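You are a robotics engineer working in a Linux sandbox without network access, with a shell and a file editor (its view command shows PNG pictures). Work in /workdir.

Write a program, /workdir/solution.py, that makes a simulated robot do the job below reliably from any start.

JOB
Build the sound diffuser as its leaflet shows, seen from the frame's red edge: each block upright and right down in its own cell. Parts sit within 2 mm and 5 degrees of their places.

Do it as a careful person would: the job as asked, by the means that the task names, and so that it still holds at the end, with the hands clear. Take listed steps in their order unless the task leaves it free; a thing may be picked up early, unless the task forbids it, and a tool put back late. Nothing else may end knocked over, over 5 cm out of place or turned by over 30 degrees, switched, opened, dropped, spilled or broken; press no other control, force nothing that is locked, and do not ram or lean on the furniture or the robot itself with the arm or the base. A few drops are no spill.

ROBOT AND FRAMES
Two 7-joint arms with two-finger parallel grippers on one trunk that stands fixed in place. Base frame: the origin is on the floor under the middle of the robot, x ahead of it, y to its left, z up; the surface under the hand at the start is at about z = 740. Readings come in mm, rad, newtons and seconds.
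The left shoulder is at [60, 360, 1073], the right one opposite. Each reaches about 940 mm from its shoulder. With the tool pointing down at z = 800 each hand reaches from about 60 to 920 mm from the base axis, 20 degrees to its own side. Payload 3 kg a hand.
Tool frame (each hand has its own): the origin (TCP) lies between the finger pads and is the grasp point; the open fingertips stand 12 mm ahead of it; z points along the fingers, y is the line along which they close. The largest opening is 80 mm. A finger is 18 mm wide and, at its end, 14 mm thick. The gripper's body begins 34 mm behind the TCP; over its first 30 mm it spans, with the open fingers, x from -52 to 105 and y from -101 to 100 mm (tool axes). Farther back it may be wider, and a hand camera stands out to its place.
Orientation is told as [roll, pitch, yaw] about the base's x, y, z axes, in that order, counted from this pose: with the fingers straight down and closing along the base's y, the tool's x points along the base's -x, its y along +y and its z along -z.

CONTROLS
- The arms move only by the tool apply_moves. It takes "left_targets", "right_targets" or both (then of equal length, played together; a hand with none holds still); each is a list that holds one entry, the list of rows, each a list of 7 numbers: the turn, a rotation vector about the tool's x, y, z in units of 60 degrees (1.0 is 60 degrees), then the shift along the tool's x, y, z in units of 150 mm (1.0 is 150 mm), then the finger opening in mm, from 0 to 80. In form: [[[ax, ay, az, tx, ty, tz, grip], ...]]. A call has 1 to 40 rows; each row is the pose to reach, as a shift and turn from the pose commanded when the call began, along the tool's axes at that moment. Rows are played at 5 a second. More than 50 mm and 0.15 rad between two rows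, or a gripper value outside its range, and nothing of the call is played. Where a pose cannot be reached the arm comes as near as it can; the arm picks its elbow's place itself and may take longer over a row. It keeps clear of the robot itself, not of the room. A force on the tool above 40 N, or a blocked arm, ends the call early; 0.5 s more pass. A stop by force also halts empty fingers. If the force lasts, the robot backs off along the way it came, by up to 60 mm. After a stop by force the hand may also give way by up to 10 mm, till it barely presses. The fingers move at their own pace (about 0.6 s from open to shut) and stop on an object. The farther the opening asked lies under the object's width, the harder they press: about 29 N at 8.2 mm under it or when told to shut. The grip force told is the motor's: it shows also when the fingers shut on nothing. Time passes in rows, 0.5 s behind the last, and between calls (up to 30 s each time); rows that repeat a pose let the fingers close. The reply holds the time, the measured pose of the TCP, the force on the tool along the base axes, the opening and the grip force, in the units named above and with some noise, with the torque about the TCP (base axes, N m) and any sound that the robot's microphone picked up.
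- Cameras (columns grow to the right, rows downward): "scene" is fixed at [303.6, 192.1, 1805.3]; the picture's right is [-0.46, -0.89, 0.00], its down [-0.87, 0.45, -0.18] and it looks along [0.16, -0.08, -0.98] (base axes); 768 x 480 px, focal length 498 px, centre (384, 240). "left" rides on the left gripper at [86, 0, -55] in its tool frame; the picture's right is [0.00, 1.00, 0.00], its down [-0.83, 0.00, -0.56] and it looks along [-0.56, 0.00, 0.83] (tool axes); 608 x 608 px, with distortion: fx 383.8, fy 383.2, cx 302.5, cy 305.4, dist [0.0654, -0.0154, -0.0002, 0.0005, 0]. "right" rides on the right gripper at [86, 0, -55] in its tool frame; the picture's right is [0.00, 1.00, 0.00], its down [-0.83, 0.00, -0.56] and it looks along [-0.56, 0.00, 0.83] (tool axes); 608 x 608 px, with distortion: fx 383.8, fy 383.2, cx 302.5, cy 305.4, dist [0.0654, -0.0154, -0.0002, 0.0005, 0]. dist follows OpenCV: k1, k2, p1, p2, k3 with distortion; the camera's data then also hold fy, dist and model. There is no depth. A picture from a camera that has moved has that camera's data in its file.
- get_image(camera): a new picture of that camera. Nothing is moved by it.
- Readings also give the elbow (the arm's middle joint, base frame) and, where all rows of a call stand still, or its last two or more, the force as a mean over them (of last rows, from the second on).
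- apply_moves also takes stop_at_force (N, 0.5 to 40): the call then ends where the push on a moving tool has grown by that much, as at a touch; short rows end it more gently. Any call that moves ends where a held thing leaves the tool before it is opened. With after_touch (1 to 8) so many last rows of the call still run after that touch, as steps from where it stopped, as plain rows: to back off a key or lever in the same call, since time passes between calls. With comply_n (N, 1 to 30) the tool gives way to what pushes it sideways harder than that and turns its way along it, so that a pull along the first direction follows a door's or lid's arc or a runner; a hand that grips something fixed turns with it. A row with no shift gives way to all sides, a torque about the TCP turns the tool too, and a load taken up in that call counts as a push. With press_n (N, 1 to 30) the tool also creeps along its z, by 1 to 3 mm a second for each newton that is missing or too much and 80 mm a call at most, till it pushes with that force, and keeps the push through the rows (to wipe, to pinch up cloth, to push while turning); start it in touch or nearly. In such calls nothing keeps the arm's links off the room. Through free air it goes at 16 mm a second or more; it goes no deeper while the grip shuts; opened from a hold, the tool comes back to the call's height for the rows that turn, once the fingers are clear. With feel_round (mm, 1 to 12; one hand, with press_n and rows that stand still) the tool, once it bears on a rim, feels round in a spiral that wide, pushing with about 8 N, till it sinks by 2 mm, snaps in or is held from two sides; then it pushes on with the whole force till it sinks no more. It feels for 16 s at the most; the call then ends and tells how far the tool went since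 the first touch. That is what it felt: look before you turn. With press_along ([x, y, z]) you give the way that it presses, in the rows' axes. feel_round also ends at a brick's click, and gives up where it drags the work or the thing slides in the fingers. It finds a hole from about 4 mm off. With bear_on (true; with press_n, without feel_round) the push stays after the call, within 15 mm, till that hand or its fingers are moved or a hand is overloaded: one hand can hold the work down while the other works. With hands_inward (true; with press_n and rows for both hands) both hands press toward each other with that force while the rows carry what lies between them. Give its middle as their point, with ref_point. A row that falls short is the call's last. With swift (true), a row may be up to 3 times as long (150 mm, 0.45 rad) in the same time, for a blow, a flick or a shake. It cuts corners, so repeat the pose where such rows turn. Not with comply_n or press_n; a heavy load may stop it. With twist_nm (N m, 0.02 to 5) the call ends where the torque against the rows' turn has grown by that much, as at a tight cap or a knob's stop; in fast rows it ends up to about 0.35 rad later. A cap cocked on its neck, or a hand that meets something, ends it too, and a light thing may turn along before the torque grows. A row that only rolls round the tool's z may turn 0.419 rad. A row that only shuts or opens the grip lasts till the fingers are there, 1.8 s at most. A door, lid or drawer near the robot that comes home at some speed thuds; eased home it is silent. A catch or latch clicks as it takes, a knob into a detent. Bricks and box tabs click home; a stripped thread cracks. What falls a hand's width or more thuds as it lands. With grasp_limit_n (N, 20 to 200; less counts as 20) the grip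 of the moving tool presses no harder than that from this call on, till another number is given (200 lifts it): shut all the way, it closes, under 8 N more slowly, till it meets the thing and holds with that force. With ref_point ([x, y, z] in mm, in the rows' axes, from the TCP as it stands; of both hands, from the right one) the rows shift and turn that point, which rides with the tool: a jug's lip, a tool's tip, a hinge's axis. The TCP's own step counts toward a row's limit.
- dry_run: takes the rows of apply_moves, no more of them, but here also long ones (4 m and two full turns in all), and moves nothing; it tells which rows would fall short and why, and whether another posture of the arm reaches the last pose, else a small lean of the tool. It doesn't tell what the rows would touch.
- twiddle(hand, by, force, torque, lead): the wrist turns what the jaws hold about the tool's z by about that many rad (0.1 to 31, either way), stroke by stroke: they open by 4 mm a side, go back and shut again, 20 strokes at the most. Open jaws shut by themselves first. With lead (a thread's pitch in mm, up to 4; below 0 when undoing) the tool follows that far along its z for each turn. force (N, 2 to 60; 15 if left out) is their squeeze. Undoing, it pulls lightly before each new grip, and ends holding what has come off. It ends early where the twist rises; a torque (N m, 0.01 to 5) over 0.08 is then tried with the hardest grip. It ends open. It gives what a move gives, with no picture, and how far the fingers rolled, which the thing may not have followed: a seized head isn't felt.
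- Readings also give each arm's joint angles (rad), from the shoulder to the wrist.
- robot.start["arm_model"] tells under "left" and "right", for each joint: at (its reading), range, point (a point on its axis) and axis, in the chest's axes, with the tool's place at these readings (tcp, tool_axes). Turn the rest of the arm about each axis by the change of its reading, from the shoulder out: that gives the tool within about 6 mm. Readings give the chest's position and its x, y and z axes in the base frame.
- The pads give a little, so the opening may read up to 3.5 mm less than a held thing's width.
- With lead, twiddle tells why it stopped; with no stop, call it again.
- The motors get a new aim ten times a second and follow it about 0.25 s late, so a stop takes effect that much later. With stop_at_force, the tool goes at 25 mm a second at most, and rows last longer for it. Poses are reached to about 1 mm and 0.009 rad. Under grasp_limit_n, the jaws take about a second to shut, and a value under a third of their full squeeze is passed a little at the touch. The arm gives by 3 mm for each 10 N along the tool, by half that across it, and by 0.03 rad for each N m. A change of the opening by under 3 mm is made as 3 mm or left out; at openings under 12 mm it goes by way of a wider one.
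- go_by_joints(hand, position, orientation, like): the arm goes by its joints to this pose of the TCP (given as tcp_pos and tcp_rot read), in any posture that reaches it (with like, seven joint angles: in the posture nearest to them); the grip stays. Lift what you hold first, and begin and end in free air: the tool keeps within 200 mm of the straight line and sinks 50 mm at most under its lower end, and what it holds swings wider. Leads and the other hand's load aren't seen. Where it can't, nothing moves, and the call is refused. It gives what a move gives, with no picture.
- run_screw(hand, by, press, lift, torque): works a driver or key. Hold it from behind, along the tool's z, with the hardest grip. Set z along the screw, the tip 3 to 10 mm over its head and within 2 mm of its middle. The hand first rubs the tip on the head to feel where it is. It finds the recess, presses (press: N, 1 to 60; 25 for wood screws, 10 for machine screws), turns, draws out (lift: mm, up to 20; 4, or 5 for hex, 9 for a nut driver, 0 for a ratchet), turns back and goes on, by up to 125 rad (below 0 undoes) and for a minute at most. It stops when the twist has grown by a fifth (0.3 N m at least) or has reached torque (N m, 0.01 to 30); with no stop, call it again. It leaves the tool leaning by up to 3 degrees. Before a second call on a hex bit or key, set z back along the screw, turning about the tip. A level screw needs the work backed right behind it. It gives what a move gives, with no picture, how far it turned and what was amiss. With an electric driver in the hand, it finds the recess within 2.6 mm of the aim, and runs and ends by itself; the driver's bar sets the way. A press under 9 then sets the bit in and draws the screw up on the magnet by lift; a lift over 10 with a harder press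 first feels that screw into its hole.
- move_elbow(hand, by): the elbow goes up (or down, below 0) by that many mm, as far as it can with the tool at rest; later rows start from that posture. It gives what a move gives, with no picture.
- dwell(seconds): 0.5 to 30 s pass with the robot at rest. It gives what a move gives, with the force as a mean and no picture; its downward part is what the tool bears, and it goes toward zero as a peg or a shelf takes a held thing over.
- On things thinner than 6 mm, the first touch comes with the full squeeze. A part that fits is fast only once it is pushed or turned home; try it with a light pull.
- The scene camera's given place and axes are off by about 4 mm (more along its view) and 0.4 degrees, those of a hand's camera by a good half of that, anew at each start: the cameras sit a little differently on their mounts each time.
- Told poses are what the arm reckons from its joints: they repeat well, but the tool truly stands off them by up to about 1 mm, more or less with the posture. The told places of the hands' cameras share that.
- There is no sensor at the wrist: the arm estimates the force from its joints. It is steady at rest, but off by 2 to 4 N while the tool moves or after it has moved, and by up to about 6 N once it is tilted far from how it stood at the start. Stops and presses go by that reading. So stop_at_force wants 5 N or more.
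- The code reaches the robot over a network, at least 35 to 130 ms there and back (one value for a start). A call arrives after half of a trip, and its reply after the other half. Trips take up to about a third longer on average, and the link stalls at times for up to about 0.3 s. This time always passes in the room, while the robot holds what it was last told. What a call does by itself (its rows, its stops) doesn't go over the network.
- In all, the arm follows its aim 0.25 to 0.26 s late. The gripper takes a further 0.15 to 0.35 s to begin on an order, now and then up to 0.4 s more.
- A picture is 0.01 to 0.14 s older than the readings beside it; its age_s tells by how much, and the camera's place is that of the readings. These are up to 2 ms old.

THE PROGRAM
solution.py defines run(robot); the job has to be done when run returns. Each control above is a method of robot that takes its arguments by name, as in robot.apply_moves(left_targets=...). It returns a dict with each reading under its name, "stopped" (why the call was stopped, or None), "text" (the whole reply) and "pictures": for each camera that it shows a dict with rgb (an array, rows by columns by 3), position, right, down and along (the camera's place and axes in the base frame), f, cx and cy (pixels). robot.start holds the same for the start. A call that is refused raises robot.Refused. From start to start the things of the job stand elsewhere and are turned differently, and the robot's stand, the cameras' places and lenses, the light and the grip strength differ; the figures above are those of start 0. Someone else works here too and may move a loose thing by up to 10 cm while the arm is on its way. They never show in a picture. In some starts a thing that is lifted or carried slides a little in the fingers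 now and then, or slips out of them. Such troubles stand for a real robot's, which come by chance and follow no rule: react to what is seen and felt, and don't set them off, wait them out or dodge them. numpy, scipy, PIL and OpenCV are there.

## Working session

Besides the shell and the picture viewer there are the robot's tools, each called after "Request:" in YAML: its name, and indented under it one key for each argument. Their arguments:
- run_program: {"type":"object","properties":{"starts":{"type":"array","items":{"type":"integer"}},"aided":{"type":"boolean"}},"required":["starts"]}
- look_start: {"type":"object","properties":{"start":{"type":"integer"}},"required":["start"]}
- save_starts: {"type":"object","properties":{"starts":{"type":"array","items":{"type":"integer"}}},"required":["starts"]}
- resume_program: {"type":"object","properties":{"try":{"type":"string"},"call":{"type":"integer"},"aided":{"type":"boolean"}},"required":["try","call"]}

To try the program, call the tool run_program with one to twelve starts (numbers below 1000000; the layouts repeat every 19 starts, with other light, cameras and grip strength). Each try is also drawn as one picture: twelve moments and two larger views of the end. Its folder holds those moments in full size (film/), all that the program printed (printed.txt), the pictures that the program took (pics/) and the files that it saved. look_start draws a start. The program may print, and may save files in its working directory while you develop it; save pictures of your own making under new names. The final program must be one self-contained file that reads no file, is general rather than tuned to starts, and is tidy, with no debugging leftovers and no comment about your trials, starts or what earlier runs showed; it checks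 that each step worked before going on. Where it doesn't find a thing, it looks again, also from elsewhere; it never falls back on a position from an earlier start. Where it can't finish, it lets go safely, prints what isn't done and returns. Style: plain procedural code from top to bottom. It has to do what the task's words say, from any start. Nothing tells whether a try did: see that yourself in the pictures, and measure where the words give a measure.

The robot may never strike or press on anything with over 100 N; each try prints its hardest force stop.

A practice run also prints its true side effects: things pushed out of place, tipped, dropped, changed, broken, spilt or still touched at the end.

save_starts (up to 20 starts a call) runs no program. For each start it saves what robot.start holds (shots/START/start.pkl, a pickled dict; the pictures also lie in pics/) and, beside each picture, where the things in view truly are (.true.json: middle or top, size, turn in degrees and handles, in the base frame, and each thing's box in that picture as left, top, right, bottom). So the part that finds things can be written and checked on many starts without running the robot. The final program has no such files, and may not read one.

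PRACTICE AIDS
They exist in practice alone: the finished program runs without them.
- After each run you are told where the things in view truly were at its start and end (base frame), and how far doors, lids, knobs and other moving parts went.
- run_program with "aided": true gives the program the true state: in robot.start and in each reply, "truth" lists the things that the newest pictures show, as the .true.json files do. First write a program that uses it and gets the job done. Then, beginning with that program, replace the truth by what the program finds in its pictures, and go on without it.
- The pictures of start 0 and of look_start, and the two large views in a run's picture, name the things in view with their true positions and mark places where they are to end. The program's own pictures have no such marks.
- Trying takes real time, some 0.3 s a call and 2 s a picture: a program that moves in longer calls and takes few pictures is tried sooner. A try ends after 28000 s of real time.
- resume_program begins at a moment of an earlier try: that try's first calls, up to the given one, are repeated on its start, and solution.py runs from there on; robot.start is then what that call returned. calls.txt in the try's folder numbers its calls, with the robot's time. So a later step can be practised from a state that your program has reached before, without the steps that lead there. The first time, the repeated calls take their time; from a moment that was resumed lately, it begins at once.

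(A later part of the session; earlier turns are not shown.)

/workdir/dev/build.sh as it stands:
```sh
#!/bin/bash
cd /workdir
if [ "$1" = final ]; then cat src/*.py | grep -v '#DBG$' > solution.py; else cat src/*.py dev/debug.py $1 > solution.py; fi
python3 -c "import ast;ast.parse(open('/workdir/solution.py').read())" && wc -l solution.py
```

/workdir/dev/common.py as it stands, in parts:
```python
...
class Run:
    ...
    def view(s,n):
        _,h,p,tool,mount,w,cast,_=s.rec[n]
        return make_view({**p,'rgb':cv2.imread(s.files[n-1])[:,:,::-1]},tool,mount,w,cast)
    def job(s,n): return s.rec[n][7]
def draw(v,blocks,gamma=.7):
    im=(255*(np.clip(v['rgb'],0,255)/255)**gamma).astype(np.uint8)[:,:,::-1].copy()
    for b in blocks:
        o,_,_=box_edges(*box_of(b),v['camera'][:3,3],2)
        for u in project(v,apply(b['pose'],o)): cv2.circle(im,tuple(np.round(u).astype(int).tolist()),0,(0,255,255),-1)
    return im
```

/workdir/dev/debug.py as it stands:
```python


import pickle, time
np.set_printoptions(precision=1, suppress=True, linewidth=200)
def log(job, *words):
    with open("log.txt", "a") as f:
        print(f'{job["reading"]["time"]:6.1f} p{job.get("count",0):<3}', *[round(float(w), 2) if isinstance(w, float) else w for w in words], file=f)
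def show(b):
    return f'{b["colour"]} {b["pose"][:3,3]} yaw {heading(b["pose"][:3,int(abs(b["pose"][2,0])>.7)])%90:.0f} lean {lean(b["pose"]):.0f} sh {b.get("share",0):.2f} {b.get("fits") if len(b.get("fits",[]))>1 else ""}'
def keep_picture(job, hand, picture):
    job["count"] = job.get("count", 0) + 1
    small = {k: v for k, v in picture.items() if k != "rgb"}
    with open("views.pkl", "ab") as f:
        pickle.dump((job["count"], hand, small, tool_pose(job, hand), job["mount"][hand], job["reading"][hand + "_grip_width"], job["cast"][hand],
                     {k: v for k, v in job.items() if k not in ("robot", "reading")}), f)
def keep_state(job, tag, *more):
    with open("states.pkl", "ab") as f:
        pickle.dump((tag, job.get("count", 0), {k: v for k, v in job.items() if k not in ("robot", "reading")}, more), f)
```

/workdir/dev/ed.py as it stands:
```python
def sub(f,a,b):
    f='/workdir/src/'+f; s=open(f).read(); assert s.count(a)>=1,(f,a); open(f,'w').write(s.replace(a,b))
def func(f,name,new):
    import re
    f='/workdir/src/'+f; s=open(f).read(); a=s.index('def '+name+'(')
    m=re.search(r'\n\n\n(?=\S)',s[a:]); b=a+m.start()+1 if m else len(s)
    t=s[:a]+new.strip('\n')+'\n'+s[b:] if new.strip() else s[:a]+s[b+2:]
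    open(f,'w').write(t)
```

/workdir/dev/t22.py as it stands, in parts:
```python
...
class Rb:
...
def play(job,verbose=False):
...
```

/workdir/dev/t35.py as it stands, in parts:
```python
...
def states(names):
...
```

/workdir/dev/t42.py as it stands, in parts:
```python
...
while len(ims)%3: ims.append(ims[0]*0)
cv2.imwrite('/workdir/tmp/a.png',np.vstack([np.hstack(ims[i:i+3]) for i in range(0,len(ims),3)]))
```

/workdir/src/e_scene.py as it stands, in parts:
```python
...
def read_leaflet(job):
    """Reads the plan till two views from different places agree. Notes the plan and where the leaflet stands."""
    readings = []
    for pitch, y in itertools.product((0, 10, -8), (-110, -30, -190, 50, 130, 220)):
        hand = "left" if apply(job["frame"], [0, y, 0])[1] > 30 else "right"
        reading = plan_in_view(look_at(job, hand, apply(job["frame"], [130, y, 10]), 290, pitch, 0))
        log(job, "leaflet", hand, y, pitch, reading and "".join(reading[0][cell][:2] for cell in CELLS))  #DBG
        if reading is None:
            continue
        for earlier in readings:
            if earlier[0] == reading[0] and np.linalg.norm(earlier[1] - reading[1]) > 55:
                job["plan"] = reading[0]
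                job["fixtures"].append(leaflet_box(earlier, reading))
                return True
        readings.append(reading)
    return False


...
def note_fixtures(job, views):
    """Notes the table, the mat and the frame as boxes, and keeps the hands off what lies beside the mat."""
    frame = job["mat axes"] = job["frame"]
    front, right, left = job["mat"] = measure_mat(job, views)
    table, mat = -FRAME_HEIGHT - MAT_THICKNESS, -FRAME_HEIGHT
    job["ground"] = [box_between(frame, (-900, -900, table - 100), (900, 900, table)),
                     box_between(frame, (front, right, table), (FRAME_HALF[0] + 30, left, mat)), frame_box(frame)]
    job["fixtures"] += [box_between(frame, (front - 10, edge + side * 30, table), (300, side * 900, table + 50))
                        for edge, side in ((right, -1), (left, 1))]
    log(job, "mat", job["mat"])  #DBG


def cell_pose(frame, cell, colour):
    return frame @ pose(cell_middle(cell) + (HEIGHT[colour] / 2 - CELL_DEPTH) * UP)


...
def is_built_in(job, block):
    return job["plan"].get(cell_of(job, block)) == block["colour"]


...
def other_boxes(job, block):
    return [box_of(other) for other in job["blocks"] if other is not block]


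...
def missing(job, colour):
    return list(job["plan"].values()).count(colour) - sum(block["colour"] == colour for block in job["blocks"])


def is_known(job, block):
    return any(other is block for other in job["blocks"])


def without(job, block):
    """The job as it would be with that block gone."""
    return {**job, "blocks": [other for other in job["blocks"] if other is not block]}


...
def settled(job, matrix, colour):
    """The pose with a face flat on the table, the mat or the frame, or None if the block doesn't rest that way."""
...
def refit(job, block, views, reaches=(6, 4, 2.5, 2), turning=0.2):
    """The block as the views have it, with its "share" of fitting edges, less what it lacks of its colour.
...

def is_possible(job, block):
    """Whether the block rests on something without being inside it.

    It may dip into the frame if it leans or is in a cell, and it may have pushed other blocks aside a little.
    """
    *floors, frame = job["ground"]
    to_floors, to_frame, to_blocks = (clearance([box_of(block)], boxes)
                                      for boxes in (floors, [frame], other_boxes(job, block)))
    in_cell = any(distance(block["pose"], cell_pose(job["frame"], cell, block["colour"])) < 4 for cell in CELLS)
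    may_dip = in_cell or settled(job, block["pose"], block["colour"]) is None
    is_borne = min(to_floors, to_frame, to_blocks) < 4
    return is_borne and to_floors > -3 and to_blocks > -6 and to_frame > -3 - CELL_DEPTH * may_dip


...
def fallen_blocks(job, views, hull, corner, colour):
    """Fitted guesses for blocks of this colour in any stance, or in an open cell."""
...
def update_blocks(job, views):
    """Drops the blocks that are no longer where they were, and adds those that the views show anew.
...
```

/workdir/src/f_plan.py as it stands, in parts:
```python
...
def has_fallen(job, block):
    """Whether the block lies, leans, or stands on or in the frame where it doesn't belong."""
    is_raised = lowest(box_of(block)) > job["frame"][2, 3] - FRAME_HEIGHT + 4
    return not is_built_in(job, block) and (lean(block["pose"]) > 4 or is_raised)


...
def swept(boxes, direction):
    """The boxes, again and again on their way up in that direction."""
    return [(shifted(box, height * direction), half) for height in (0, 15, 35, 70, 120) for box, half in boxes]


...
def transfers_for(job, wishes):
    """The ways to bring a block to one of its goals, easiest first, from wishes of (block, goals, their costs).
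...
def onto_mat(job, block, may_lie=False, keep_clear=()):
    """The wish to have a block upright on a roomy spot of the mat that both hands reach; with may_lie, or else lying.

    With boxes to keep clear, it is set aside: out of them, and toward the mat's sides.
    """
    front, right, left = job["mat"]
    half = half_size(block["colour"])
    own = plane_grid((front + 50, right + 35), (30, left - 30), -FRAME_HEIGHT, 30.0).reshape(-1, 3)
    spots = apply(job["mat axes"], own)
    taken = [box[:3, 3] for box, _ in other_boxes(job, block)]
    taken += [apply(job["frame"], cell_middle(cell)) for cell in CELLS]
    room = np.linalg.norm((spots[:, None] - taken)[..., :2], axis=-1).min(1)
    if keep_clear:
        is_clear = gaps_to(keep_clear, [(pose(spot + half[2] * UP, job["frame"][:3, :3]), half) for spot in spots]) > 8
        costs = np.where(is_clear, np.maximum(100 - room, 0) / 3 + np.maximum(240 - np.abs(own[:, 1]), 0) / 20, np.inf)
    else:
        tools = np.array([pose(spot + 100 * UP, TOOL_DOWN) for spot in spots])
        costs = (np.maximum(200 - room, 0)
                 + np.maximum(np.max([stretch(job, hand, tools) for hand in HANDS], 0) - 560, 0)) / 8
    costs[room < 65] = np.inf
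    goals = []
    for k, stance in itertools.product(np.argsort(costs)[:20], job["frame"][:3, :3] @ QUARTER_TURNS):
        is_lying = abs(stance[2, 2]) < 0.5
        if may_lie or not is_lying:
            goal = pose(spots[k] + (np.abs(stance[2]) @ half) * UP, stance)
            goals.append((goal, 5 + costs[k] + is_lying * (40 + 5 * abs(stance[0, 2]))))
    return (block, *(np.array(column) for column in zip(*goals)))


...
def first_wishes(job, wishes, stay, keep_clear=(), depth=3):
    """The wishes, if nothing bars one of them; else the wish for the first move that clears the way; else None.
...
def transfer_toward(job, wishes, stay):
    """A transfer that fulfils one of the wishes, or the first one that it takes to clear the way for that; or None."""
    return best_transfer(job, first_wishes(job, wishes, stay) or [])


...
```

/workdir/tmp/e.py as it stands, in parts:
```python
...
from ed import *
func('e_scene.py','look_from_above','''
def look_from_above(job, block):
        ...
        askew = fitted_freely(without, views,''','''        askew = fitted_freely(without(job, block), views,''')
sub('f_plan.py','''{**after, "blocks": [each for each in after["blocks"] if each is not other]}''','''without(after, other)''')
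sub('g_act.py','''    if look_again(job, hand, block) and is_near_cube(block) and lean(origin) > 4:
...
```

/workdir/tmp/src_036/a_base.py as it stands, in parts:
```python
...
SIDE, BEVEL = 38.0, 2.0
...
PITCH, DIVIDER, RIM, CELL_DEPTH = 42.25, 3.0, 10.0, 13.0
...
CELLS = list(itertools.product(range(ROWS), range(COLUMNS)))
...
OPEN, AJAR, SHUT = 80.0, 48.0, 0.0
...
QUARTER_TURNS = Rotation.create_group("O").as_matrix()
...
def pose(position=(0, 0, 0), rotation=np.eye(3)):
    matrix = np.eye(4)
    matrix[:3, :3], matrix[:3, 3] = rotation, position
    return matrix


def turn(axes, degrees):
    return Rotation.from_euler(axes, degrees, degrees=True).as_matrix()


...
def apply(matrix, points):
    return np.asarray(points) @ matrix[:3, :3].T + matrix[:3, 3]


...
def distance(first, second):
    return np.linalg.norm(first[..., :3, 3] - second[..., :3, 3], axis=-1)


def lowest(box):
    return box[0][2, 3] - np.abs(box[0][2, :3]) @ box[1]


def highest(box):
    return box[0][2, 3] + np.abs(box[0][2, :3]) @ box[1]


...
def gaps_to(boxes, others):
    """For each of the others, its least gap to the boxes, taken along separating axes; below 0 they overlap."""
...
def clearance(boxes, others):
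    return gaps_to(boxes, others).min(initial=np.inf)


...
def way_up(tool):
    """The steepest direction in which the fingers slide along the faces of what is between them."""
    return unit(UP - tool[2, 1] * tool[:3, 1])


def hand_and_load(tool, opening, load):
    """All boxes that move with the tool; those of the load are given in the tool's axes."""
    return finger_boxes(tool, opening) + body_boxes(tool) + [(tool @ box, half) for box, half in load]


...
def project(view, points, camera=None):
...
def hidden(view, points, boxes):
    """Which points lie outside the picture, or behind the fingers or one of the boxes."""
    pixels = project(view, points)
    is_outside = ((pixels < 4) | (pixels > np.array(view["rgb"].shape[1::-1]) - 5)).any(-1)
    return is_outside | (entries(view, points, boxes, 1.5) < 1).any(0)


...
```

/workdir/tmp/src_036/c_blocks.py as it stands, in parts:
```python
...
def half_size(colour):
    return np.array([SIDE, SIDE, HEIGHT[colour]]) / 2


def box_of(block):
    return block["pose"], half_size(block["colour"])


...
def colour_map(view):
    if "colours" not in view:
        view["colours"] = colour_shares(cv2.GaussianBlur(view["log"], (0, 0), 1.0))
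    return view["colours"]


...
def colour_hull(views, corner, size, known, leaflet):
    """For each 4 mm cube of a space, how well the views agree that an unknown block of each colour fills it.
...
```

```bash
cd /workdir/dev; OMP_NUM_THREADS=1 python3 - <<'E'
from common import *
R=Run('037_start95')
print([(s[0],s[1],s[3] if s[0]=='survey' else '') for s in R.states])
b={'colour':'orange','pose':pose([303,168,761],turn('y',90))}
ims=[]
for n in range(141,166):
    v=R.view(n); 
    if hidden(v,b['pose'][None,:3,3],[])[0]: continue
    u=project(v,b['pose'][:3,3]).astype(int)
    im=np.pad(draw(v,[]),((90,90),(90,90),(0,0)))[u[1]:u[1]+180,u[0]:u[0]+180]
    cm=np.pad(colour_map(v)[...,1],90)[u[1]:u[1]+180,u[0]:u[0]+180]
    im=np.vstack([im,np.dstack([np.uint8(cm*255)]*3)]); cv2.putText(im,str(n),(2,14),0,.5,(0,255,255)); ims.append(im)
print(len(ims))
while len(ims)%7: ims.append(ims[0]*0)
cv2.imwrite('/workdir/tmp/a.png',np.vstack([np.hstack(ims[i:i+7]) for i in range(0,len(ims),7)]))
E
grep -n "above\|found\|survey" ../runs/037_start95/log.txt | tail -30 | cut -c1-160
```

```text
[('survey', 17, (6,)), ('survey', 32, (9,)), ('survey', 85, (9,)), ('survey', 101, (9,)), ('survey', 117, (9,)), ('survey', 138, (9,)), ('survey', 149, (9,)), ('survey', 157, (17,)), ('survey', 165, (25,)), ('survey', 207, (9,)), ('survey', 215, (17,)), ('survey', 223, (25,)), ('survey', 234, (6,)), ('survey', 242, (14,)), ('survey', 250, (22,))]
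9
24:  75.0 p19    above white [392.1  38.9 768.9] yaw 67 lean 0 sh 1.00  [0.7 1.  0. ]
25:  75.0 p19    found white [392.1  38.9 768.9] yaw 67 lean 0 sh 0.81  False
26:  76.8 p20    above white [ 365.8 -119.2  768.9] yaw 5 lean 0 sh 0.93  [ 0.1  0.6 -0. ]
27:  76.8 p20    found white [ 365.8 -119.2  768.9] yaw 5 lean 0 sh 0.71  False
29:  93.7 p21    above white [300.2 286.9 759.9] yaw 80 lean 90 sh 0.96  [ 0.1 -0.7  1. ]
30:  93.7 p21    found white [300.2 286.9 759.9] yaw 80 lean 90 sh 0.66  False
31:  93.7 p21  survey 6 {'white': 0, 'orange': 0, 'blue': 0, 'brown': 0}
39: 159.8 p33    above white [310.6 250.3 759.9] yaw 4 lean 90 sh 0.89  [0.7 1.7 1. ]
40: 159.8 p33    found white [310.6 250.3 759.9] yaw 4 lean 90 sh 0.71  False
41: 159.8 p33  survey 9 {'white': 0, 'orange': 0, 'blue': 0, 'brown': 0}
51: 188.9 p39    above white [416.5 -41.7 769.9] yaw 90 lean 90 sh 1.00  [0.7 0.1 0. ]
134: 417.4 p85    found orange [ 473.  -195.3  782.6] yaw 90 lean 0 sh 0.92  False
135: 417.4 p85  survey 9 {'white': 0, 'orange': 0, 'blue': 0, 'brown': 0}
154: 499.7 p101   found orange [391.  134.1 782.9] yaw 79 lean 0 sh 0.92  False
155: 499.7 p101 survey 9 {'white': 0, 'orange': 0, 'blue': 0, 'brown': 0}
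172: 569.8 p117   found orange [415.3 166.4 769.9] yaw 80 lean 90 sh 0.94  True
173: 569.8 p117 survey 9 {'white': 0, 'orange': 0, 'blue': 0, 'brown': 0}
200: 690.1 p138   found orange [461.  168.1 782.9] yaw 87 lean 0 sh 0.94  False
201: 690.1 p138 survey 9 {'white': 0, 'orange': 0, 'blue': 0, 'brown': 0}
212: 751.1 p149 survey 9 {'white': 0, 'orange': 1, 'blue': 0, 'brown': 0}
218: 803.3 p157 survey 17 {'white': 0, 'orange': 1, 'blue': 0, 'brown': 0}
224: 864.1 p165 survey 25 {'white': 0, 'orange': 1, 'blue': 0, 'brown': 0}
245: 961.8 p176   above white [386.6  18.4 768.9] yaw 89 lean 0 sh 1.00  [0.5 0.3 0. ]
305:1137.8 p207   found orange [447.8 147.  782.8] yaw 67 lean 0 sh 0.89  False
306:1137.8 p207 survey 9 {'white': 0, 'orange': 1, 'blue': 0, 'brown': 0}
309:1181.8 p215 survey 17 {'white': 0, 'orange': 1, 'blue': 0, 'brown': 0}
312:1237.0 p223 survey 25 {'white': 0, 'orange': 1, 'blue': 0, 'brown': 0}
329:1323.1 p234 survey 6 {'white': 0, 'orange': 1, 'blue': 0, 'brown': 0}
333:1366.0 p242 survey 14 {'white': 0, 'orange': 1, 'blue': 0, 'brown': 0}
337:1419.2 p250 survey 22 {'white': 0, 'orange': 1, 'blue': 0, 'brown': 0}
```

View /workdir/tmp/a.png

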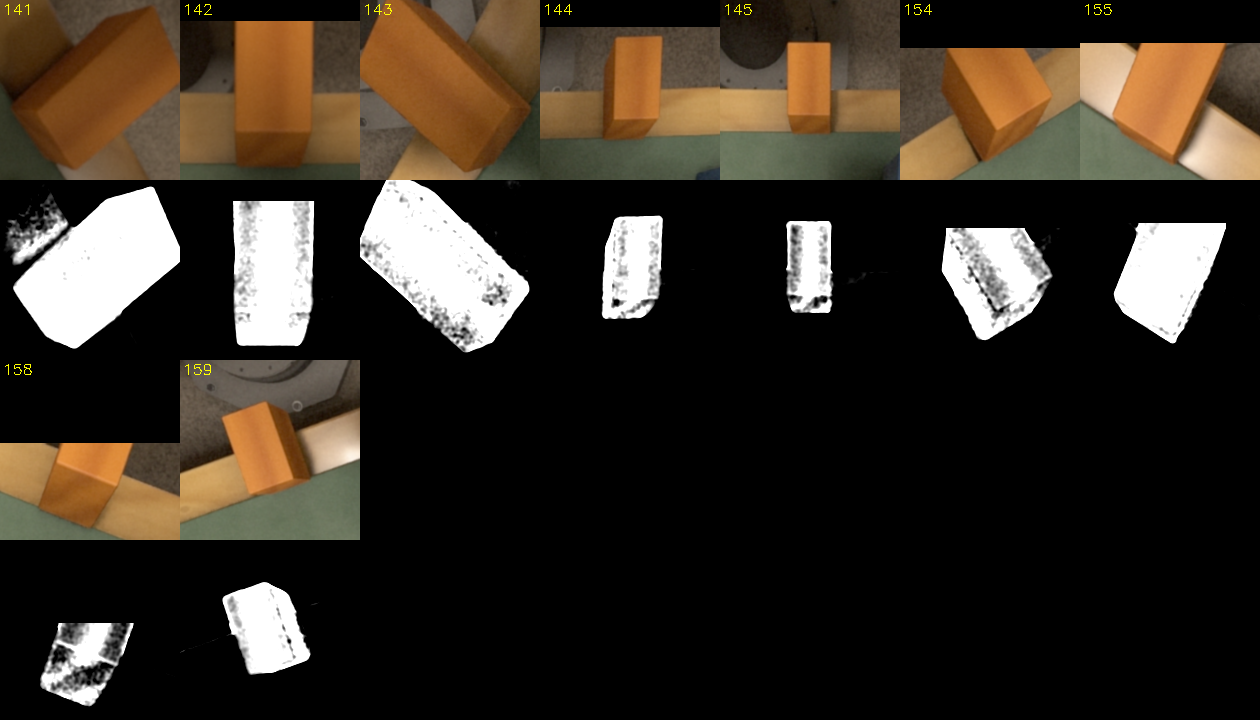

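```bash
cd /workdir/dev; OMP_NUM_THREADS=1 python3 - <<'E'
from common import *
R=Run('037_start95')
tag,n,job,(k,)=R.states[6]
views=[R.view(i) for i in range(n-k+1,n+1)]
for block in [b for b in job["blocks"] if not is_built_in(job,b)]:
    block.update(refit(job,block,views))
print(job['mat'], job['frame'][:3,3], missing(job,'orange'))
low,high=(-330,-460),(260,460)
corner = job["mat axes"] @ pose([*low, -30])
hull = colour_hull(views, corner, [*np.subtract(high, low), 210], job["blocks"], job["fixtures"][0])
for b in sorted(fallen_blocks(job,views,hull,corner,'orange'),key=lambda b:-b['share'])[:5]:
    *floors,frame=job['ground']
    print(show(b),is_possible(job,b),gaps_to([box_of(b)],floors),lowest(box_of(b)))
E
```

```text
(np.float64(-230.0), np.float64(-318.0), np.float64(318.0)) [565.86 -29.68 772.9 ] 1
orange [303.58 168.08 762.45] yaw 90 lean 76 sh 0.93  False [-4.52 -0.04] 736.3894065090906
orange [303.58 168.08 762.45] yaw 90 lean 76 sh 0.93  False [-4.52 -0.04] 736.3854547203107
orange [303.58 168.08 762.45] yaw 90 lean 76 sh 0.93  False [-4.52 -0.04] 736.3888582270948
orange [303.58 168.08 762.45] yaw 90 lean 76 sh 0.93  False [-4.52 -0.05] 736.3806369854499
orange [303.58 168.08 762.45] yaw 90 lean 76 sh 0.93  False [-4.53 -0.05] 736.3788993527794
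```

```bash
cd /workdir/dev; cat tt2.sh; cat $(grep -o 't[0-9]*\.py' tt2.sh | head -1); cat reg.sh; ls ../runs | tr '\n' ' '; for r in ../runs/03[1-6]_start{19,38,57,28,47,66}; do [ -f $r/log.txt ] && echo $r $(grep -c TRANSFER $r/log.txt); done
```

```text
#!/bin/bash
cd /workdir/dev; export OMP_NUM_THREADS=1 OPENBLAS_NUM_THREADS=1
timeout 1700 python3 t22.py 1 > ../tmp/p1.txt 2>&1 & timeout 1700 python3 t22.py 2 > ../tmp/p2.txt 2>&1; wait
cat ../tmp/p1.txt ../tmp/p2.txt | sed 's/array//; s/np.float64//; s/  */ /g' | cut -c1-160
# offline planner on the dropped states
from common import *
import common, collections, copy
class Rb:
    def dry_run(s,**k): return {'text':'every row is in reach'}
common.make_room_for=lambda *a:None
def stray(job,b):
    return not is_built_in(job,b) and (lean(b['pose'])>4 or b['pose'][2,3]-HEIGHT[b['colour']]/2>job['frame'][2,3]-18)
def kind(job,b):
    loc=apply(np.linalg.inv(job['frame']),b['pose'][:3,3])
    return b['colour'][:2]+('F' if (abs(loc[:2])<FRAME_HALF+10).all() else 'm')+('flat' if np.abs(b['pose'][2,:3]).max()>.997 else 'tilt')+'%d'%lean(b['pose'])
def play(job,verbose=False):
    job=copy.deepcopy(job); job['mat axes']=job['frame']; job['robot']=Rb(); n=0; [b.setdefault('moves',b.get('times moved',0)) for b in job['blocks']]
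    while n<25:
        if not any(stray(job,b) for b in job['blocks']): return n
        wanted={job['plan'][c] for c in open_cells(job)}
        colour=next(c for c in HEIGHT if c in wanted); tr=next_transfer(job,colour)
        if tr is None: return -1
        h,b,g,goal=tr; cell=cell_of(job,{**b,'pose':goal})
        if verbose: print(f"{h[0]}:{colour[:2]}/{kind(job,b)}{cell_of(job,b) or ''} g{g[:3,3].round()} t{lean(b['pose']@g):.0f}>{lean(goal@g):.0f} y{yaw_of(b['pose']@g):.0f}>{yaw_of(goal@g):.0f} {cell or (goal[:3,3].round(),lean(goal).round())}")
        b['pose']=goal; b['moves']=b.get('moves',0)+1; job['hand']=h; n+=1
    return -2
def cases(k):
    return [(i,name,step,job) for i,(name,step,job) in enumerate(pickle.load(open(f'/workdir/tmp/drops{k}.pkl','rb'))) if any(stray(job,b) and b.get('dropped') for b in job['blocks'])]
if __name__=='__main__':
    C=cases(sys.argv[1]); res=collections.Counter(); only=list(map(int,sys.argv[2:])); bad=[]
    for i,name,step,job in C:
        if only and i not in only: continue
        t=time.time(); r=play(job,bool(only)); res[r]+=1
        if r<0 or only: bad.append(i); print(i,name[-7:],step,r,[(kind(job,b),apply(np.linalg.inv(job['frame']),b['pose'][:3,3]).round().tolist()) for b in job['blocks'] if stray(job,b)],'%.0fs'%(time.time()-t),flush=True)
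    print(len(C),sorted(res.items()),*bad)
#!/bin/bash
cd /workdir/dev; export OMP_NUM_THREADS=1 OPENBLAS_NUM_THREADS=1
python3 t35.py 032_start{28..38} 027_start{1,4,7} 031_start{20,21,22} > ../tmp/p1.txt 2>&1 & python3 t35.py 031_start{23..27} 027_start{8,9} 030_start6 018_start{0,7,13,14,15} > ../tmp/p2.txt 2>&1; wait
cat ../tmp/p1.txt ../tmp/p2.txt | cut -c1-170
002_start1 003_start0 004_start0 005_start0 005_start1 006_start13 006_start7 006_start9 007_start0 008_start2 009_start13 010_start13 011_start13 012_start3 012_start5 013_start0 013_start5 014_start0 014_start1 014_start2 014_start4 014_start6 014_start8 015_start0 016_start0 016_start10 016_start11 016_start3 016_start7 016_start9 017_start0 017_start19 017_start2 017_start3 017_start7 017_start9 018_start0 018_start12 018_start13 018_start14 018_start15 018_start7 019_start12 019_start16 019_start17 019_start18 020_start0 021_start0 022_start12 022_start16 022_start17 022_start18 023_start18 024_start18 025_start1 025_start12 025_start2 025_start3 025_start4 025_start5 026_start2 027_start1 027_start4 027_start6 027_start7 027_start8 027_start9 028_start6 029_start6 030_start6 031_start20 031_start21 031_start22 031_start23 031_start24 031_start25 031_start26 031_start27 032_start28 032_start29 032_start30 032_start31 032_start32 032_start33 032_start34 032_start35 032_start36 032_start37 032_start38 033_start39 033_start40 033_start41 033_start42 033_start47 033_start57 034_start41 035_start43 035_start44 035_start45 035_start46 035_start48 035_start49 035_start50 035_start51 035_start52 035_start53 036_start54 036_start55 036_start56 036_start58 036_start59 036_start60 036_start61 036_start62 036_start63 036_start64 036_start65 036_start66 037_start104 037_start67 037_start68 037_start69 037_start70 037_start76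 037_start85 037_start95 ../runs/032_start38 5
../runs/032_start28 4
../runs/036_start66 25
```

```bash
cd /workdir; for r in runs/03[0-7]_start*; do [ -f $r/log.txt ] && echo -n "$(basename $r):$(grep -c TRANSFER $r/log.txt)/$(grep -c 'left the tool' $r/log.txt) "; done; echo; cat dev/ed.py
```

```text
030_start6:11/0 031_start20:18/0 031_start21:18/0 031_start22:20/0 031_start23:21/1 031_start24:22/2 031_start25:20/0 031_start26:21/2 031_start27:23/2 032_start28:4/1 032_start29:20/1 032_start30:22/2 032_start31:21/1 032_start32:22/1 032_start33:18/0 032_start34:21/0 032_start35:18/0 032_start36:20/0 032_start37:21/2 032_start38:5/0 034_start41:24/3 035_start43:18/0 035_start44:20/1 035_start45:20/2 035_start46:20/0 035_start48:21/3 035_start49:19/1 035_start50:22/1 035_start51:21/0 035_start52:28/3 035_start53:22/2 036_start54:22/4 036_start55:21/0 036_start56:21/1 036_start58:20/1 036_start59:18/0 036_start60:21/0 036_start61:19/1 036_start62:18/0 036_start63:19/0 036_start64:19/0 036_start65:20/0 036_start66:25/0 037_start104:23/2 037_start67:20/1 037_start68:18/0 037_start69:22/1 037_start70:20/0 037_start76:34/0 037_start85:22/2 037_start95:26/7 
def sub(f,a,b):
    f='/workdir/src/'+f; s=open(f).read(); assert s.count(a)>=1,(f,a); open(f,'w').write(s.replace(a,b))
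def func(f,name,new):
    import re
    f='/workdir/src/'+f; s=open(f).read(); a=s.index('def '+name+'(')
    m=re.search(r'\n\n\n(?=\S)',s[a:]); b=a+m.start()+1 if m else len(s)
    t=s[:a]+new.strip('\n')+'\n'+s[b:] if new.strip() else s[:a]+s[b+2:]
    open(f,'w').write(t)
```

```bash
cd /workdir/dev; cat > t44.py <<'E'
from t22 import *
R=Run(sys.argv[1]); job=R.job(int(sys.argv[2])); job['held']=None
job=copy.deepcopy(job); job['robot']=Rb()
def nm(b): return b['colour'][:2]+str(b['pose'][:2,3].round().astype(int).tolist())
orig=common.first_wishes
def traced(job,wishes,stay,keep_clear=(),depth=3):
    if len(sys.argv)>3:
        print('   '*(4-depth),'wish',[nm(w[0]) for w in wishes],[ [nm(b) for b in job['blocks'] if id(b) in g] for t,g in transfers_for(job,wishes)][:6])
    return orig(job,wishes,stay,keep_clear,depth)
common.first_wishes=traced
t=time.time(); print(play(job,True),time.time()-t)
E
OMP_NUM_THREADS=1 python3 t44.py 037_start76 47 v | cut -c1-330 | head -70
```

```text
    wish ['wh[417, -42]'] [['or[462, -205]', 'or[386, 169]', 'or[461, 169]', 'or[461, 243]'], ['or[462, -205]', 'bl[462, -302]', 'or[387, -302]']]
       wish ['bl[462, -302]'] [[], [], [], [], [], []]
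       wish ['or[387, -302]'] [[], [], [], [], [], []]
       wish ['or[462, -205]'] [['bl[537, -302]', 'bl[536, -228]'], ['bl[536, -228]'], [], [], [], []]
r:wh/blmflat0 g[ 0.  0. 35.] t0>0 y1>0 (array([386., 258., 796.]), np.float64(0.0))
    wish ['wh[417, -42]'] [['or[462, -205]', 'or[386, 169]', 'or[461, 169]', 'or[461, 243]'], ['or[462, -205]', 'or[387, -302]']]
       wish ['or[387, -302]'] [[], [], [], [], [], []]
       wish ['or[462, -205]'] [['bl[537, -302]', 'bl[536, -228]'], ['bl[536, -228]'], [], [], [], []]
r:wh/ormflat0 g[ 0.  0. 21.] t0>0 y-3>0 (array([ 387., -312.,  782.]), np.float64(0.0))
    wish ['wh[417, -42]'] [['or[462, -205]', 'or[386, 169]', 'or[461, 169]', 'or[461, 243]'], ['or[462, -205]']]
       wish ['or[462, -205]'] []
       wish ['or[386, 169]'] [['bl[386, 258]'], [], ['or[387, -312]'], [], [], ['or[462, -205]']]
       wish ['or[462, -205]'] [['bl[537, -302]', 'bl[536, -228]'], ['bl[536, -228]'], [], [], [], []]
       wish ['or[461, 169]'] [['bl[536, 243]'], ['bl[536, 169]'], [], [], [], ['bl[537, -302]', 'bl[536, -228]']]
       wish ['or[461, 243]'] [['bl[386, 258]'], ['bl[536, 243]', 'bl[536, 169]'], [], [], [], []]
r:wh/ormflat0 g[ 0.  0. 21.] t0>0 y94>0 (array([ 447., -282.,  782.]), np.float64(0.0))
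    wish ['wh[417, -42]'] [['or[462, -205]', 'or[461, 169]', 'or[461, 243]'], ['or[462, -205]', 'or[447, -282]']]
       wish ['or[462, -205]'] [['bl[537, -302]', 'bl[386, 258]', 'bl[536, -228]'], ['bl[386, 258]', 'bl[536, -228]'], ['bl[537, -302]', 'bl[536, -228]'], ['bl[536, -228]'], ['bl[386, 258]'], []]
       wish ['or[447, -282]'] [['bl[386, 258]'], [], [], ['bl[537, -302]', 'or[387, -312]', 'bl[536, -228]'], [], []]
r:wh/ormflat0 g[ 0.  0. 25.] t8>8 y-53>90 (array([386., 168., 782.]), np.float64(0.0))
    wish ['wh[417, -42]'] [['or[386, 168]', 'or[461, 169]', 'or[461, 243]'], ['or[447, -282]']]
       wish ['or[447, -282]'] []
       wish ['or[386, 168]'] [['bl[537, -302]', 'bl[386, 258]', 'bl[536, -228]'], ['bl[386, 258]', 'bl[536, -228]'], ['bl[537, -302]', 'bl[536, -228]'], ['bl[536, -228]'], ['bl[386, 258]'], []]
       wish ['or[461, 169]'] [['bl[537, -302]', 'bl[536, 243]', 'bl[536, -228]'], ['bl[537, -302]', 'bl[536, 169]', 'bl[536, -228]'], ['bl[536, 243]', 'bl[536, -228]'], ['bl[537, -302]', 'bl[536, -228]'], ['bl[536, 169]', 'bl[536, -228]'], []]
       wish ['or[461, 243]'] [['bl[537, -302]', 'bl[386, 258]', 'bl[536, -228]'], ['bl[386, 258]', 'bl[536, -228]'], ['bl[537, -302]', 'bl[536, 243]', 'bl[536, 169]', 'bl[536, -228]'], ['bl[386, 258]'], ['bl[536, 243]', 'bl[536, 169]', 'bl[536, -228]'], []]
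r:wh/ormflat0 g[ 0.  0. 25.] t8>8 y90>0 (array([ 477., -192.,  782.]), np.float64(0.0))
    wish ['wh[417, -42]'] [['or[461, 169]', 'or[461, 243]'], ['or[477, -192]', 'or[447, -282]']]
       wish ['or[461, 169]'] []
       wish ['or[477, -192]'] [['bl[537, -302]', 'bl[386, 258]', 'bl[536, -228]'], ['bl[386, 258]', 'bl[536, -228]'], ['bl[537, -302]', 'bl[536, -228]'], ['bl[536, -228]'], ['bl[386, 258]'], []]
       wish ['or[447, -282]'] [['bl[386, 258]'], [], [], ['bl[537, -302]', 'or[387, -312]', 'bl[536, -228]'], [], []]
r:wh/ormflat0 g[ 0.  0. 25.] t8>8 y0>90 (array([386., 168., 782.]), np.float64(0.0))
    wish ['wh[417, -42]'] [['or[386, 168]', 'or[461, 169]', 'or[461, 243]'], ['or[447, -282]']]
       wish ['or[447, -282]'] []
       wish ['or[386, 168]'] [['bl[537, -302]', 'bl[386, 258]', 'bl[536, -228]'], ['bl[386, 258]', 'bl[536, -228]'], ['bl[537, -302]', 'bl[536, -228]'], ['bl[536, -228]'], ['bl[386, 258]'], []]
       wish ['or[461, 169]'] [['bl[537, -302]', 'bl[536, 243]', 'bl[536, -228]'], ['bl[537, -302]', 'bl[536, 169]', 'bl[536, -228]'], ['bl[536, 243]', 'bl[536, -228]'], ['bl[537, -302]', 'bl[536, -228]'], ['bl[536, 169]', 'bl[536, -228]'], []]
       wish ['or[461, 243]'] [['bl[537, -302]', 'bl[386, 258]', 'bl[536, -228]'], ['bl[386, 258]', 'bl[536, -228]'], ['bl[537, -302]', 'bl[536, 243]', 'bl[536, 169]', 'bl[536, -228]'], ['bl[386, 258]'], ['bl[536, 243]', 'bl[536, 169]', 'bl[536, -228]'], []]
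r:wh/ormflat0 g[ 0.  0. 25.] t8>8 y90>0 (array([ 477., -192.,  782.]), np.float64(0.0))
    wish ['wh[417, -42]'] [['or[461, 169]', 'or[461, 243]'], ['or[477, -192]', 'or[447, -282]']]
       wish ['or[461, 169]'] []
       wish ['or[477, -192]'] [['bl[537, -302]', 'bl[386, 258]', 'bl[536, -228]'], ['bl[386, 258]', 'bl[536, -228]'], ['bl[537, -302]', 'bl[536, -228]'], ['bl[536, -228]'], ['bl[386, 258]'], []]
       wish ['or[447, -282]'] [['bl[386, 258]'], [], [], ['bl[537, -302]', 'or[387, -312]', 'bl[536, -228]'], [], []]
r:wh/ormflat0 g[ 0.  0. 25.] t8>8 y0>90 (array([386., 168., 782.]), np.float64(0.0))
    wish ['wh[417, -42]'] [['or[386, 168]', 'or[461, 169]', 'or[461, 243]'], ['or[447, -282]']]
       wish ['or[447, -282]'] []
       wish ['or[386, 168]'] [['bl[537, -302]', 'bl[386, 258]', 'bl[536, -228]'], ['bl[386, 258]', 'bl[536, -228]'], ['bl[537, -302]', 'bl[536, -228]'], ['bl[536, -228]'], ['bl[386, 258]'], []]
       wish ['or[461, 169]'] [['bl[537, -302]', 'bl[536, 243]', 'bl[536, -228]'], ['bl[537, -302]', 'bl[536, 169]', 'bl[536, -228]'], ['bl[536, 243]', 'bl[536, -228]'], ['bl[537, -302]', 'bl[536, -228]'], ['bl[536, 169]', 'bl[536, -228]'], []]
       wish ['or[461, 243]'] [['bl[537, -302]', 'bl[386, 258]', 'bl[536, -228]'], ['bl[386, 258]', 'bl[536, -228]'], ['bl[537, -302]', 'bl[536, 243]', 'bl[536, 169]', 'bl[536, -228]'], ['bl[386, 258]'], ['bl[536, 243]', 'bl[536, 169]', 'bl[536, -228]'], []]
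r:wh/ormflat0 g[ 0.  0. 25.] t8>8 y90>0 (array([ 477., -192.,  782.]), np.float64(0.0))
    wish ['wh[417, -42]'] [['or[461, 169]', 'or[461, 243]'], ['or[477, -192]', 'or[447, -282]']]
       wish ['or[461, 169]'] []
    wish ['wh[417, -42]'] [['or[461, 169]', 'or[461, 243]'], ['or[477, -192]', 'or[447, -282]'], [], [], [], []]
r:wh/whmflat89 g[0. 0. 0.] t0>0 y0>0 (array([387., -72., 769.]), np.float64(90.0))
    wish ['wh[387, -72]'] [['or[461, 169]', 'or[461, 243]'], ['or[477, -192]', 'or[447, -282]']]
       wish ['or[461, 169]'] [['bl[536, 243]'], ['bl[536, 169]'], [], [], [], []]
       wish ['or[461, 243]'] [['bl[386, 258]'], ['bl[536, 243]', 'bl[536, 169]'], [], [], [], []]
r:wh/ormflat0 g[ 0.  0. 21.] t8>8 y-4>0 (array([ 387., -222.,  782.]), np.float64(0.0))
    wish ['wh[387, -72]'] [['or[461, 243]'], ['or[477, -192]', 'or[447, -282]', 'or[387, -222]']]
       wish ['or[461, 243]'] [['bl[386, 258]', 'or[387, -222]'], ['or[477, -192]', 'bl[386, 258]'], ['bl[386, 258]'], ['bl[536, 243]', 'bl[536, 169]'], [], []]
r:wh/ormflat0 g[ 0.  0. 30.] t0>0 y-0>0 (array([ 417., -162.,  782.]), np.float64(0.0))
    wish ['wh[387, -72]'] [[], [], [], [], [], []]
r:wh/whmflat90 g[14.  0. 14.] t60>30 y90>0 (array([386., 108., 768.]), np.float64(0.0))
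13 112.26125907897949
```

```bash
cd /workdir; cp -r src tmp/src_037; cd dev; python3 - <<'E'
from ed import *
sub('f_plan.py','''    goals = []
    for k, stance in itertools.product(np.argsort(costs)[:20], job["frame"][:3, :3] @ QUARTER_TURNS):
        is_lying = abs(stance[2, 2]) < 0.5
''','''    goals = []
    for k, yaw, quarter in itertools.product(np.argsort(costs)[:20], (0, 45), QUARTER_TURNS):
        stance = turn("z", yaw) @ job["frame"][:3, :3] @ quarter
        is_lying = abs(stance[2, 2]) < 0.5
''')
E
OMP_NUM_THREADS=1 python3 t44.py 037_start76 47 v | cut -c1-330 | head -30;  OMP_NUM_THREADS=1 python3 t44.py 037_start76 22 v | cut -c1-330 | head -30
```

```text
    wish ['wh[417, -42]'] [['or[462, -205]', 'or[386, 169]', 'or[461, 169]', 'or[461, 243]'], ['or[462, -205]'], [], [], [], []]
l:wh/whmflat89 g[14.  0. 14.] t30>60 y-90>-135 (array([387., -72., 768.]), np.float64(0.0))
1 3.0287299156188965
    wish ['wh[301, 288]'] [['or[386, 169]', 'or[461, 169]', 'or[461, 243]', 'wh[392, 39]'], ['or[386, 169]', 'wh[392, 39]'], ['wh[392, 39]'], [], [], []]
r:wh/whmflat89 g[7. 0. 0.] t0>0 y81>0 (array([417., -42., 769.]), np.float64(90.0))
r:wh/whmflat0 g[ 0.  0. 11.] t0>0 y5>0 (0, 2)
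r:wh/whmflat0 g[ 0.  0. 11.] t0>0 y67>90 (2, 4)
r:wh/whmflat0 g[ 0.  0. 16.] t0>0 y0>0 (1, 3)
    wish ['wh[417, -42]'] [['or[462, -205]', 'or[386, 169]', 'or[461, 169]', 'or[461, 243]'], ['or[462, -205]'], [], [], [], []]
l:wh/whmflat90 g[14.  0. 14.] t30>60 y-90>-135 (array([387., -72., 768.]), np.float64(0.0))
5 34.95737862586975
```

```bash
cd /workdir/dev; python3 - <<'E'
from ed import *
func('f_plan.py','first_wishes','''
def as_if_moved(job, block, goal):
    return {**job, "blocks": without(job, block)["blocks"] + [{**block, "pose": goal}]}


def think_through(job, wishes, stay, keep_clear=(), depth=3):
    """Looks for moves that clear the way for one of the wishes and fulfil it, leaving the blocks whose ids are in stay.

    Gives the wishes for the first move and the job as it would be after the last; or no wishes and None.
    """
    barred = []
    for (_, block, grasp, goal), group in transfers_for(job, wishes):
        if not group:
            return wishes, as_if_moved(job, block, goal)
        if depth and not group & stay:
            barred.append((block, grasp, goal, [other for other in job["blocks"] if id(other) in group]))
    barred.sort(key=lambda each: sum(1 + is_built_in(job, other) for other in each[-1]))
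    for block, grasp, goal, group in barred[:2 * depth]:
        load = [(np.linalg.inv(grasp), half_size(block["colour"]))]
        space = list(keep_clear)
        for tool in (block["pose"] @ grasp, goal @ grasp):
            space += swept(hand_and_load(tool, AJAR, load), way_up(tool))
        first, after = [], job
        for other in sorted(group, key=lambda other: -highest(box_of(other))):
            if after and is_known(after, other):
                wish = onto_mat(after, other, has_fallen(job, other), space)
                step, after = think_through(after, [wish], stay | {id(block)}, space, depth - 1)
                first = first or step
        if after:
            return first, as_if_moved(after, block, goal)
    return [], None
''')
sub('f_plan.py','first_wishes(job, wishes, stay) or []','think_through(job, wishes, stay)[0]')
func('e_scene.py','is_possible','''
def is_possible(job, block):
    """Whether the block rests on something without being inside it.

    If it leans, it may dip into the frame or over the table's edge; and it may have pushed other blocks aside a little.
    """
    leans = settled(job, block["pose"], block["colour"]) is None
    at_edge = apply(np.linalg.inv(job["mat axes"]), block["pose"][:3, 3])[0] < job["mat"][0]
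    in_cell = any(distance(block["pose"], cell_pose(job["frame"], cell, block["colour"])) < 4 for cell in CELLS)
    to_ground, to_blocks = gaps_to([box_of(block)], job["ground"]), clearance([box_of(block)], other_boxes(job, block))
    dips = [SIDE / 2 * (leans and at_edge), 0, CELL_DEPTH * (leans or in_cell)]
    return min(*to_ground, to_blocks) < 4 and min(to_ground + dips) > -3 and to_blocks > -6
''')
E
sed -i 's/first_wishes/think_through/g' t44.py
OMP_NUM_THREADS=1 python3 - <<'E'
from t22 import *
R=Run('037_start95')
tag,n,job,(k,)=R.states[6]
views=[R.view(i) for i in range(n-k+1,n+1)]
common.look_from_above=lambda *a:True
update_blocks(job,views)
print(play(job,True))
E
cp ../tmp/p1.txt ../tmp/p1_old.txt; cp ../tmp/p2.txt ../tmp/p2_old.txt; tail -qn1 ../tmp/p1_old.txt ../tmp/p2_old.txt | cut -c1-250; sed -i 's/timeout 1700/timeout 7000/g' tt2.sh
```

```text
  found orange [303.58 168.08 762.45] yaw 90 lean 76 sh 0.93  True
r:wh/ormtilt76 g[-7.  0.  0.] t14>0 y-0>90 (array([386.,  78., 770.]), np.float64(90.0))
r:wh/whmflat89 g[ 14.   0. -14.] t30>60 y90>135 (array([ 386., -132.,  769.]), np.float64(0.0))
l:wh/whmflat0 g[  0.   0. -11.] t0>0 y-45>-90 (2, 0)
l:or/ormflat0 g[ 0.  0. 25.] t8>8 y-0>-0 (0, 1)
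l:or/ormflat0 g[ 0.  0. 30.] t0>0 y-3>-0 (0, 4)
l:or/ormflat0 g[ 0.  0. 21.] t0>0 y-1>-90 (1, 0)
l:or/ormflat0 g[ 0.  0. 30.] t0>0 y-0>-0 (2, 2)
l:or/ormflat90 g[-14.  -0. -28.] t45>45 y-90>-0 (array([ 385., -192.,  783.]), np.float64(0.0))
8
255 [(-1, 10), (1, 126), (2, 33), (3, 16), (4, 23), (5, 14), (6, 18), (7, 5), (8, 9), (11, 1)] 77 144 145 182 198 206 212 287 294 295
262 [(-1, 14), (1, 144), (2, 36), (3, 14), (4, 16), (5, 8), (6, 15), (7, 10), (8, 4), (9, 1)] 8 69 71 116 147 192 193 206 208 213 275 280 282 284
```

```bash
cd /workdir; dev/build.sh; awk 'length>120' solution.py | grep -v '#DBG' | head; (nohup dev/tt2.sh > tmp/tt2.out 2>&1 &)
```

```text
1672 solution.py
        print(f'{job["reading"]["time"]:6.1f} p{job.get("count",0):<3}', *[round(float(w), 2) if isinstance(w, float) else w for w in words], file=f)
    return f'{b["colour"]} {b["pose"][:3,3]} yaw {heading(b["pose"][:3,int(abs(b["pose"][2,0])>.7)])%90:.0f} lean {lean(b["pose"]):.0f} sh {b.get("share",0):.2f} {b.get("fits") if len(b.get("fits",[]))>1 else ""}'
        pickle.dump((job["count"], hand, small, tool_pose(job, hand), job["mount"][hand], job["reading"][hand + "_grip_width"], job["cast"][hand],
        pickle.dump((tag, job.get("count", 0), {k: v for k, v in job.items() if k not in ("robot", "reading")}, more), f)
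```

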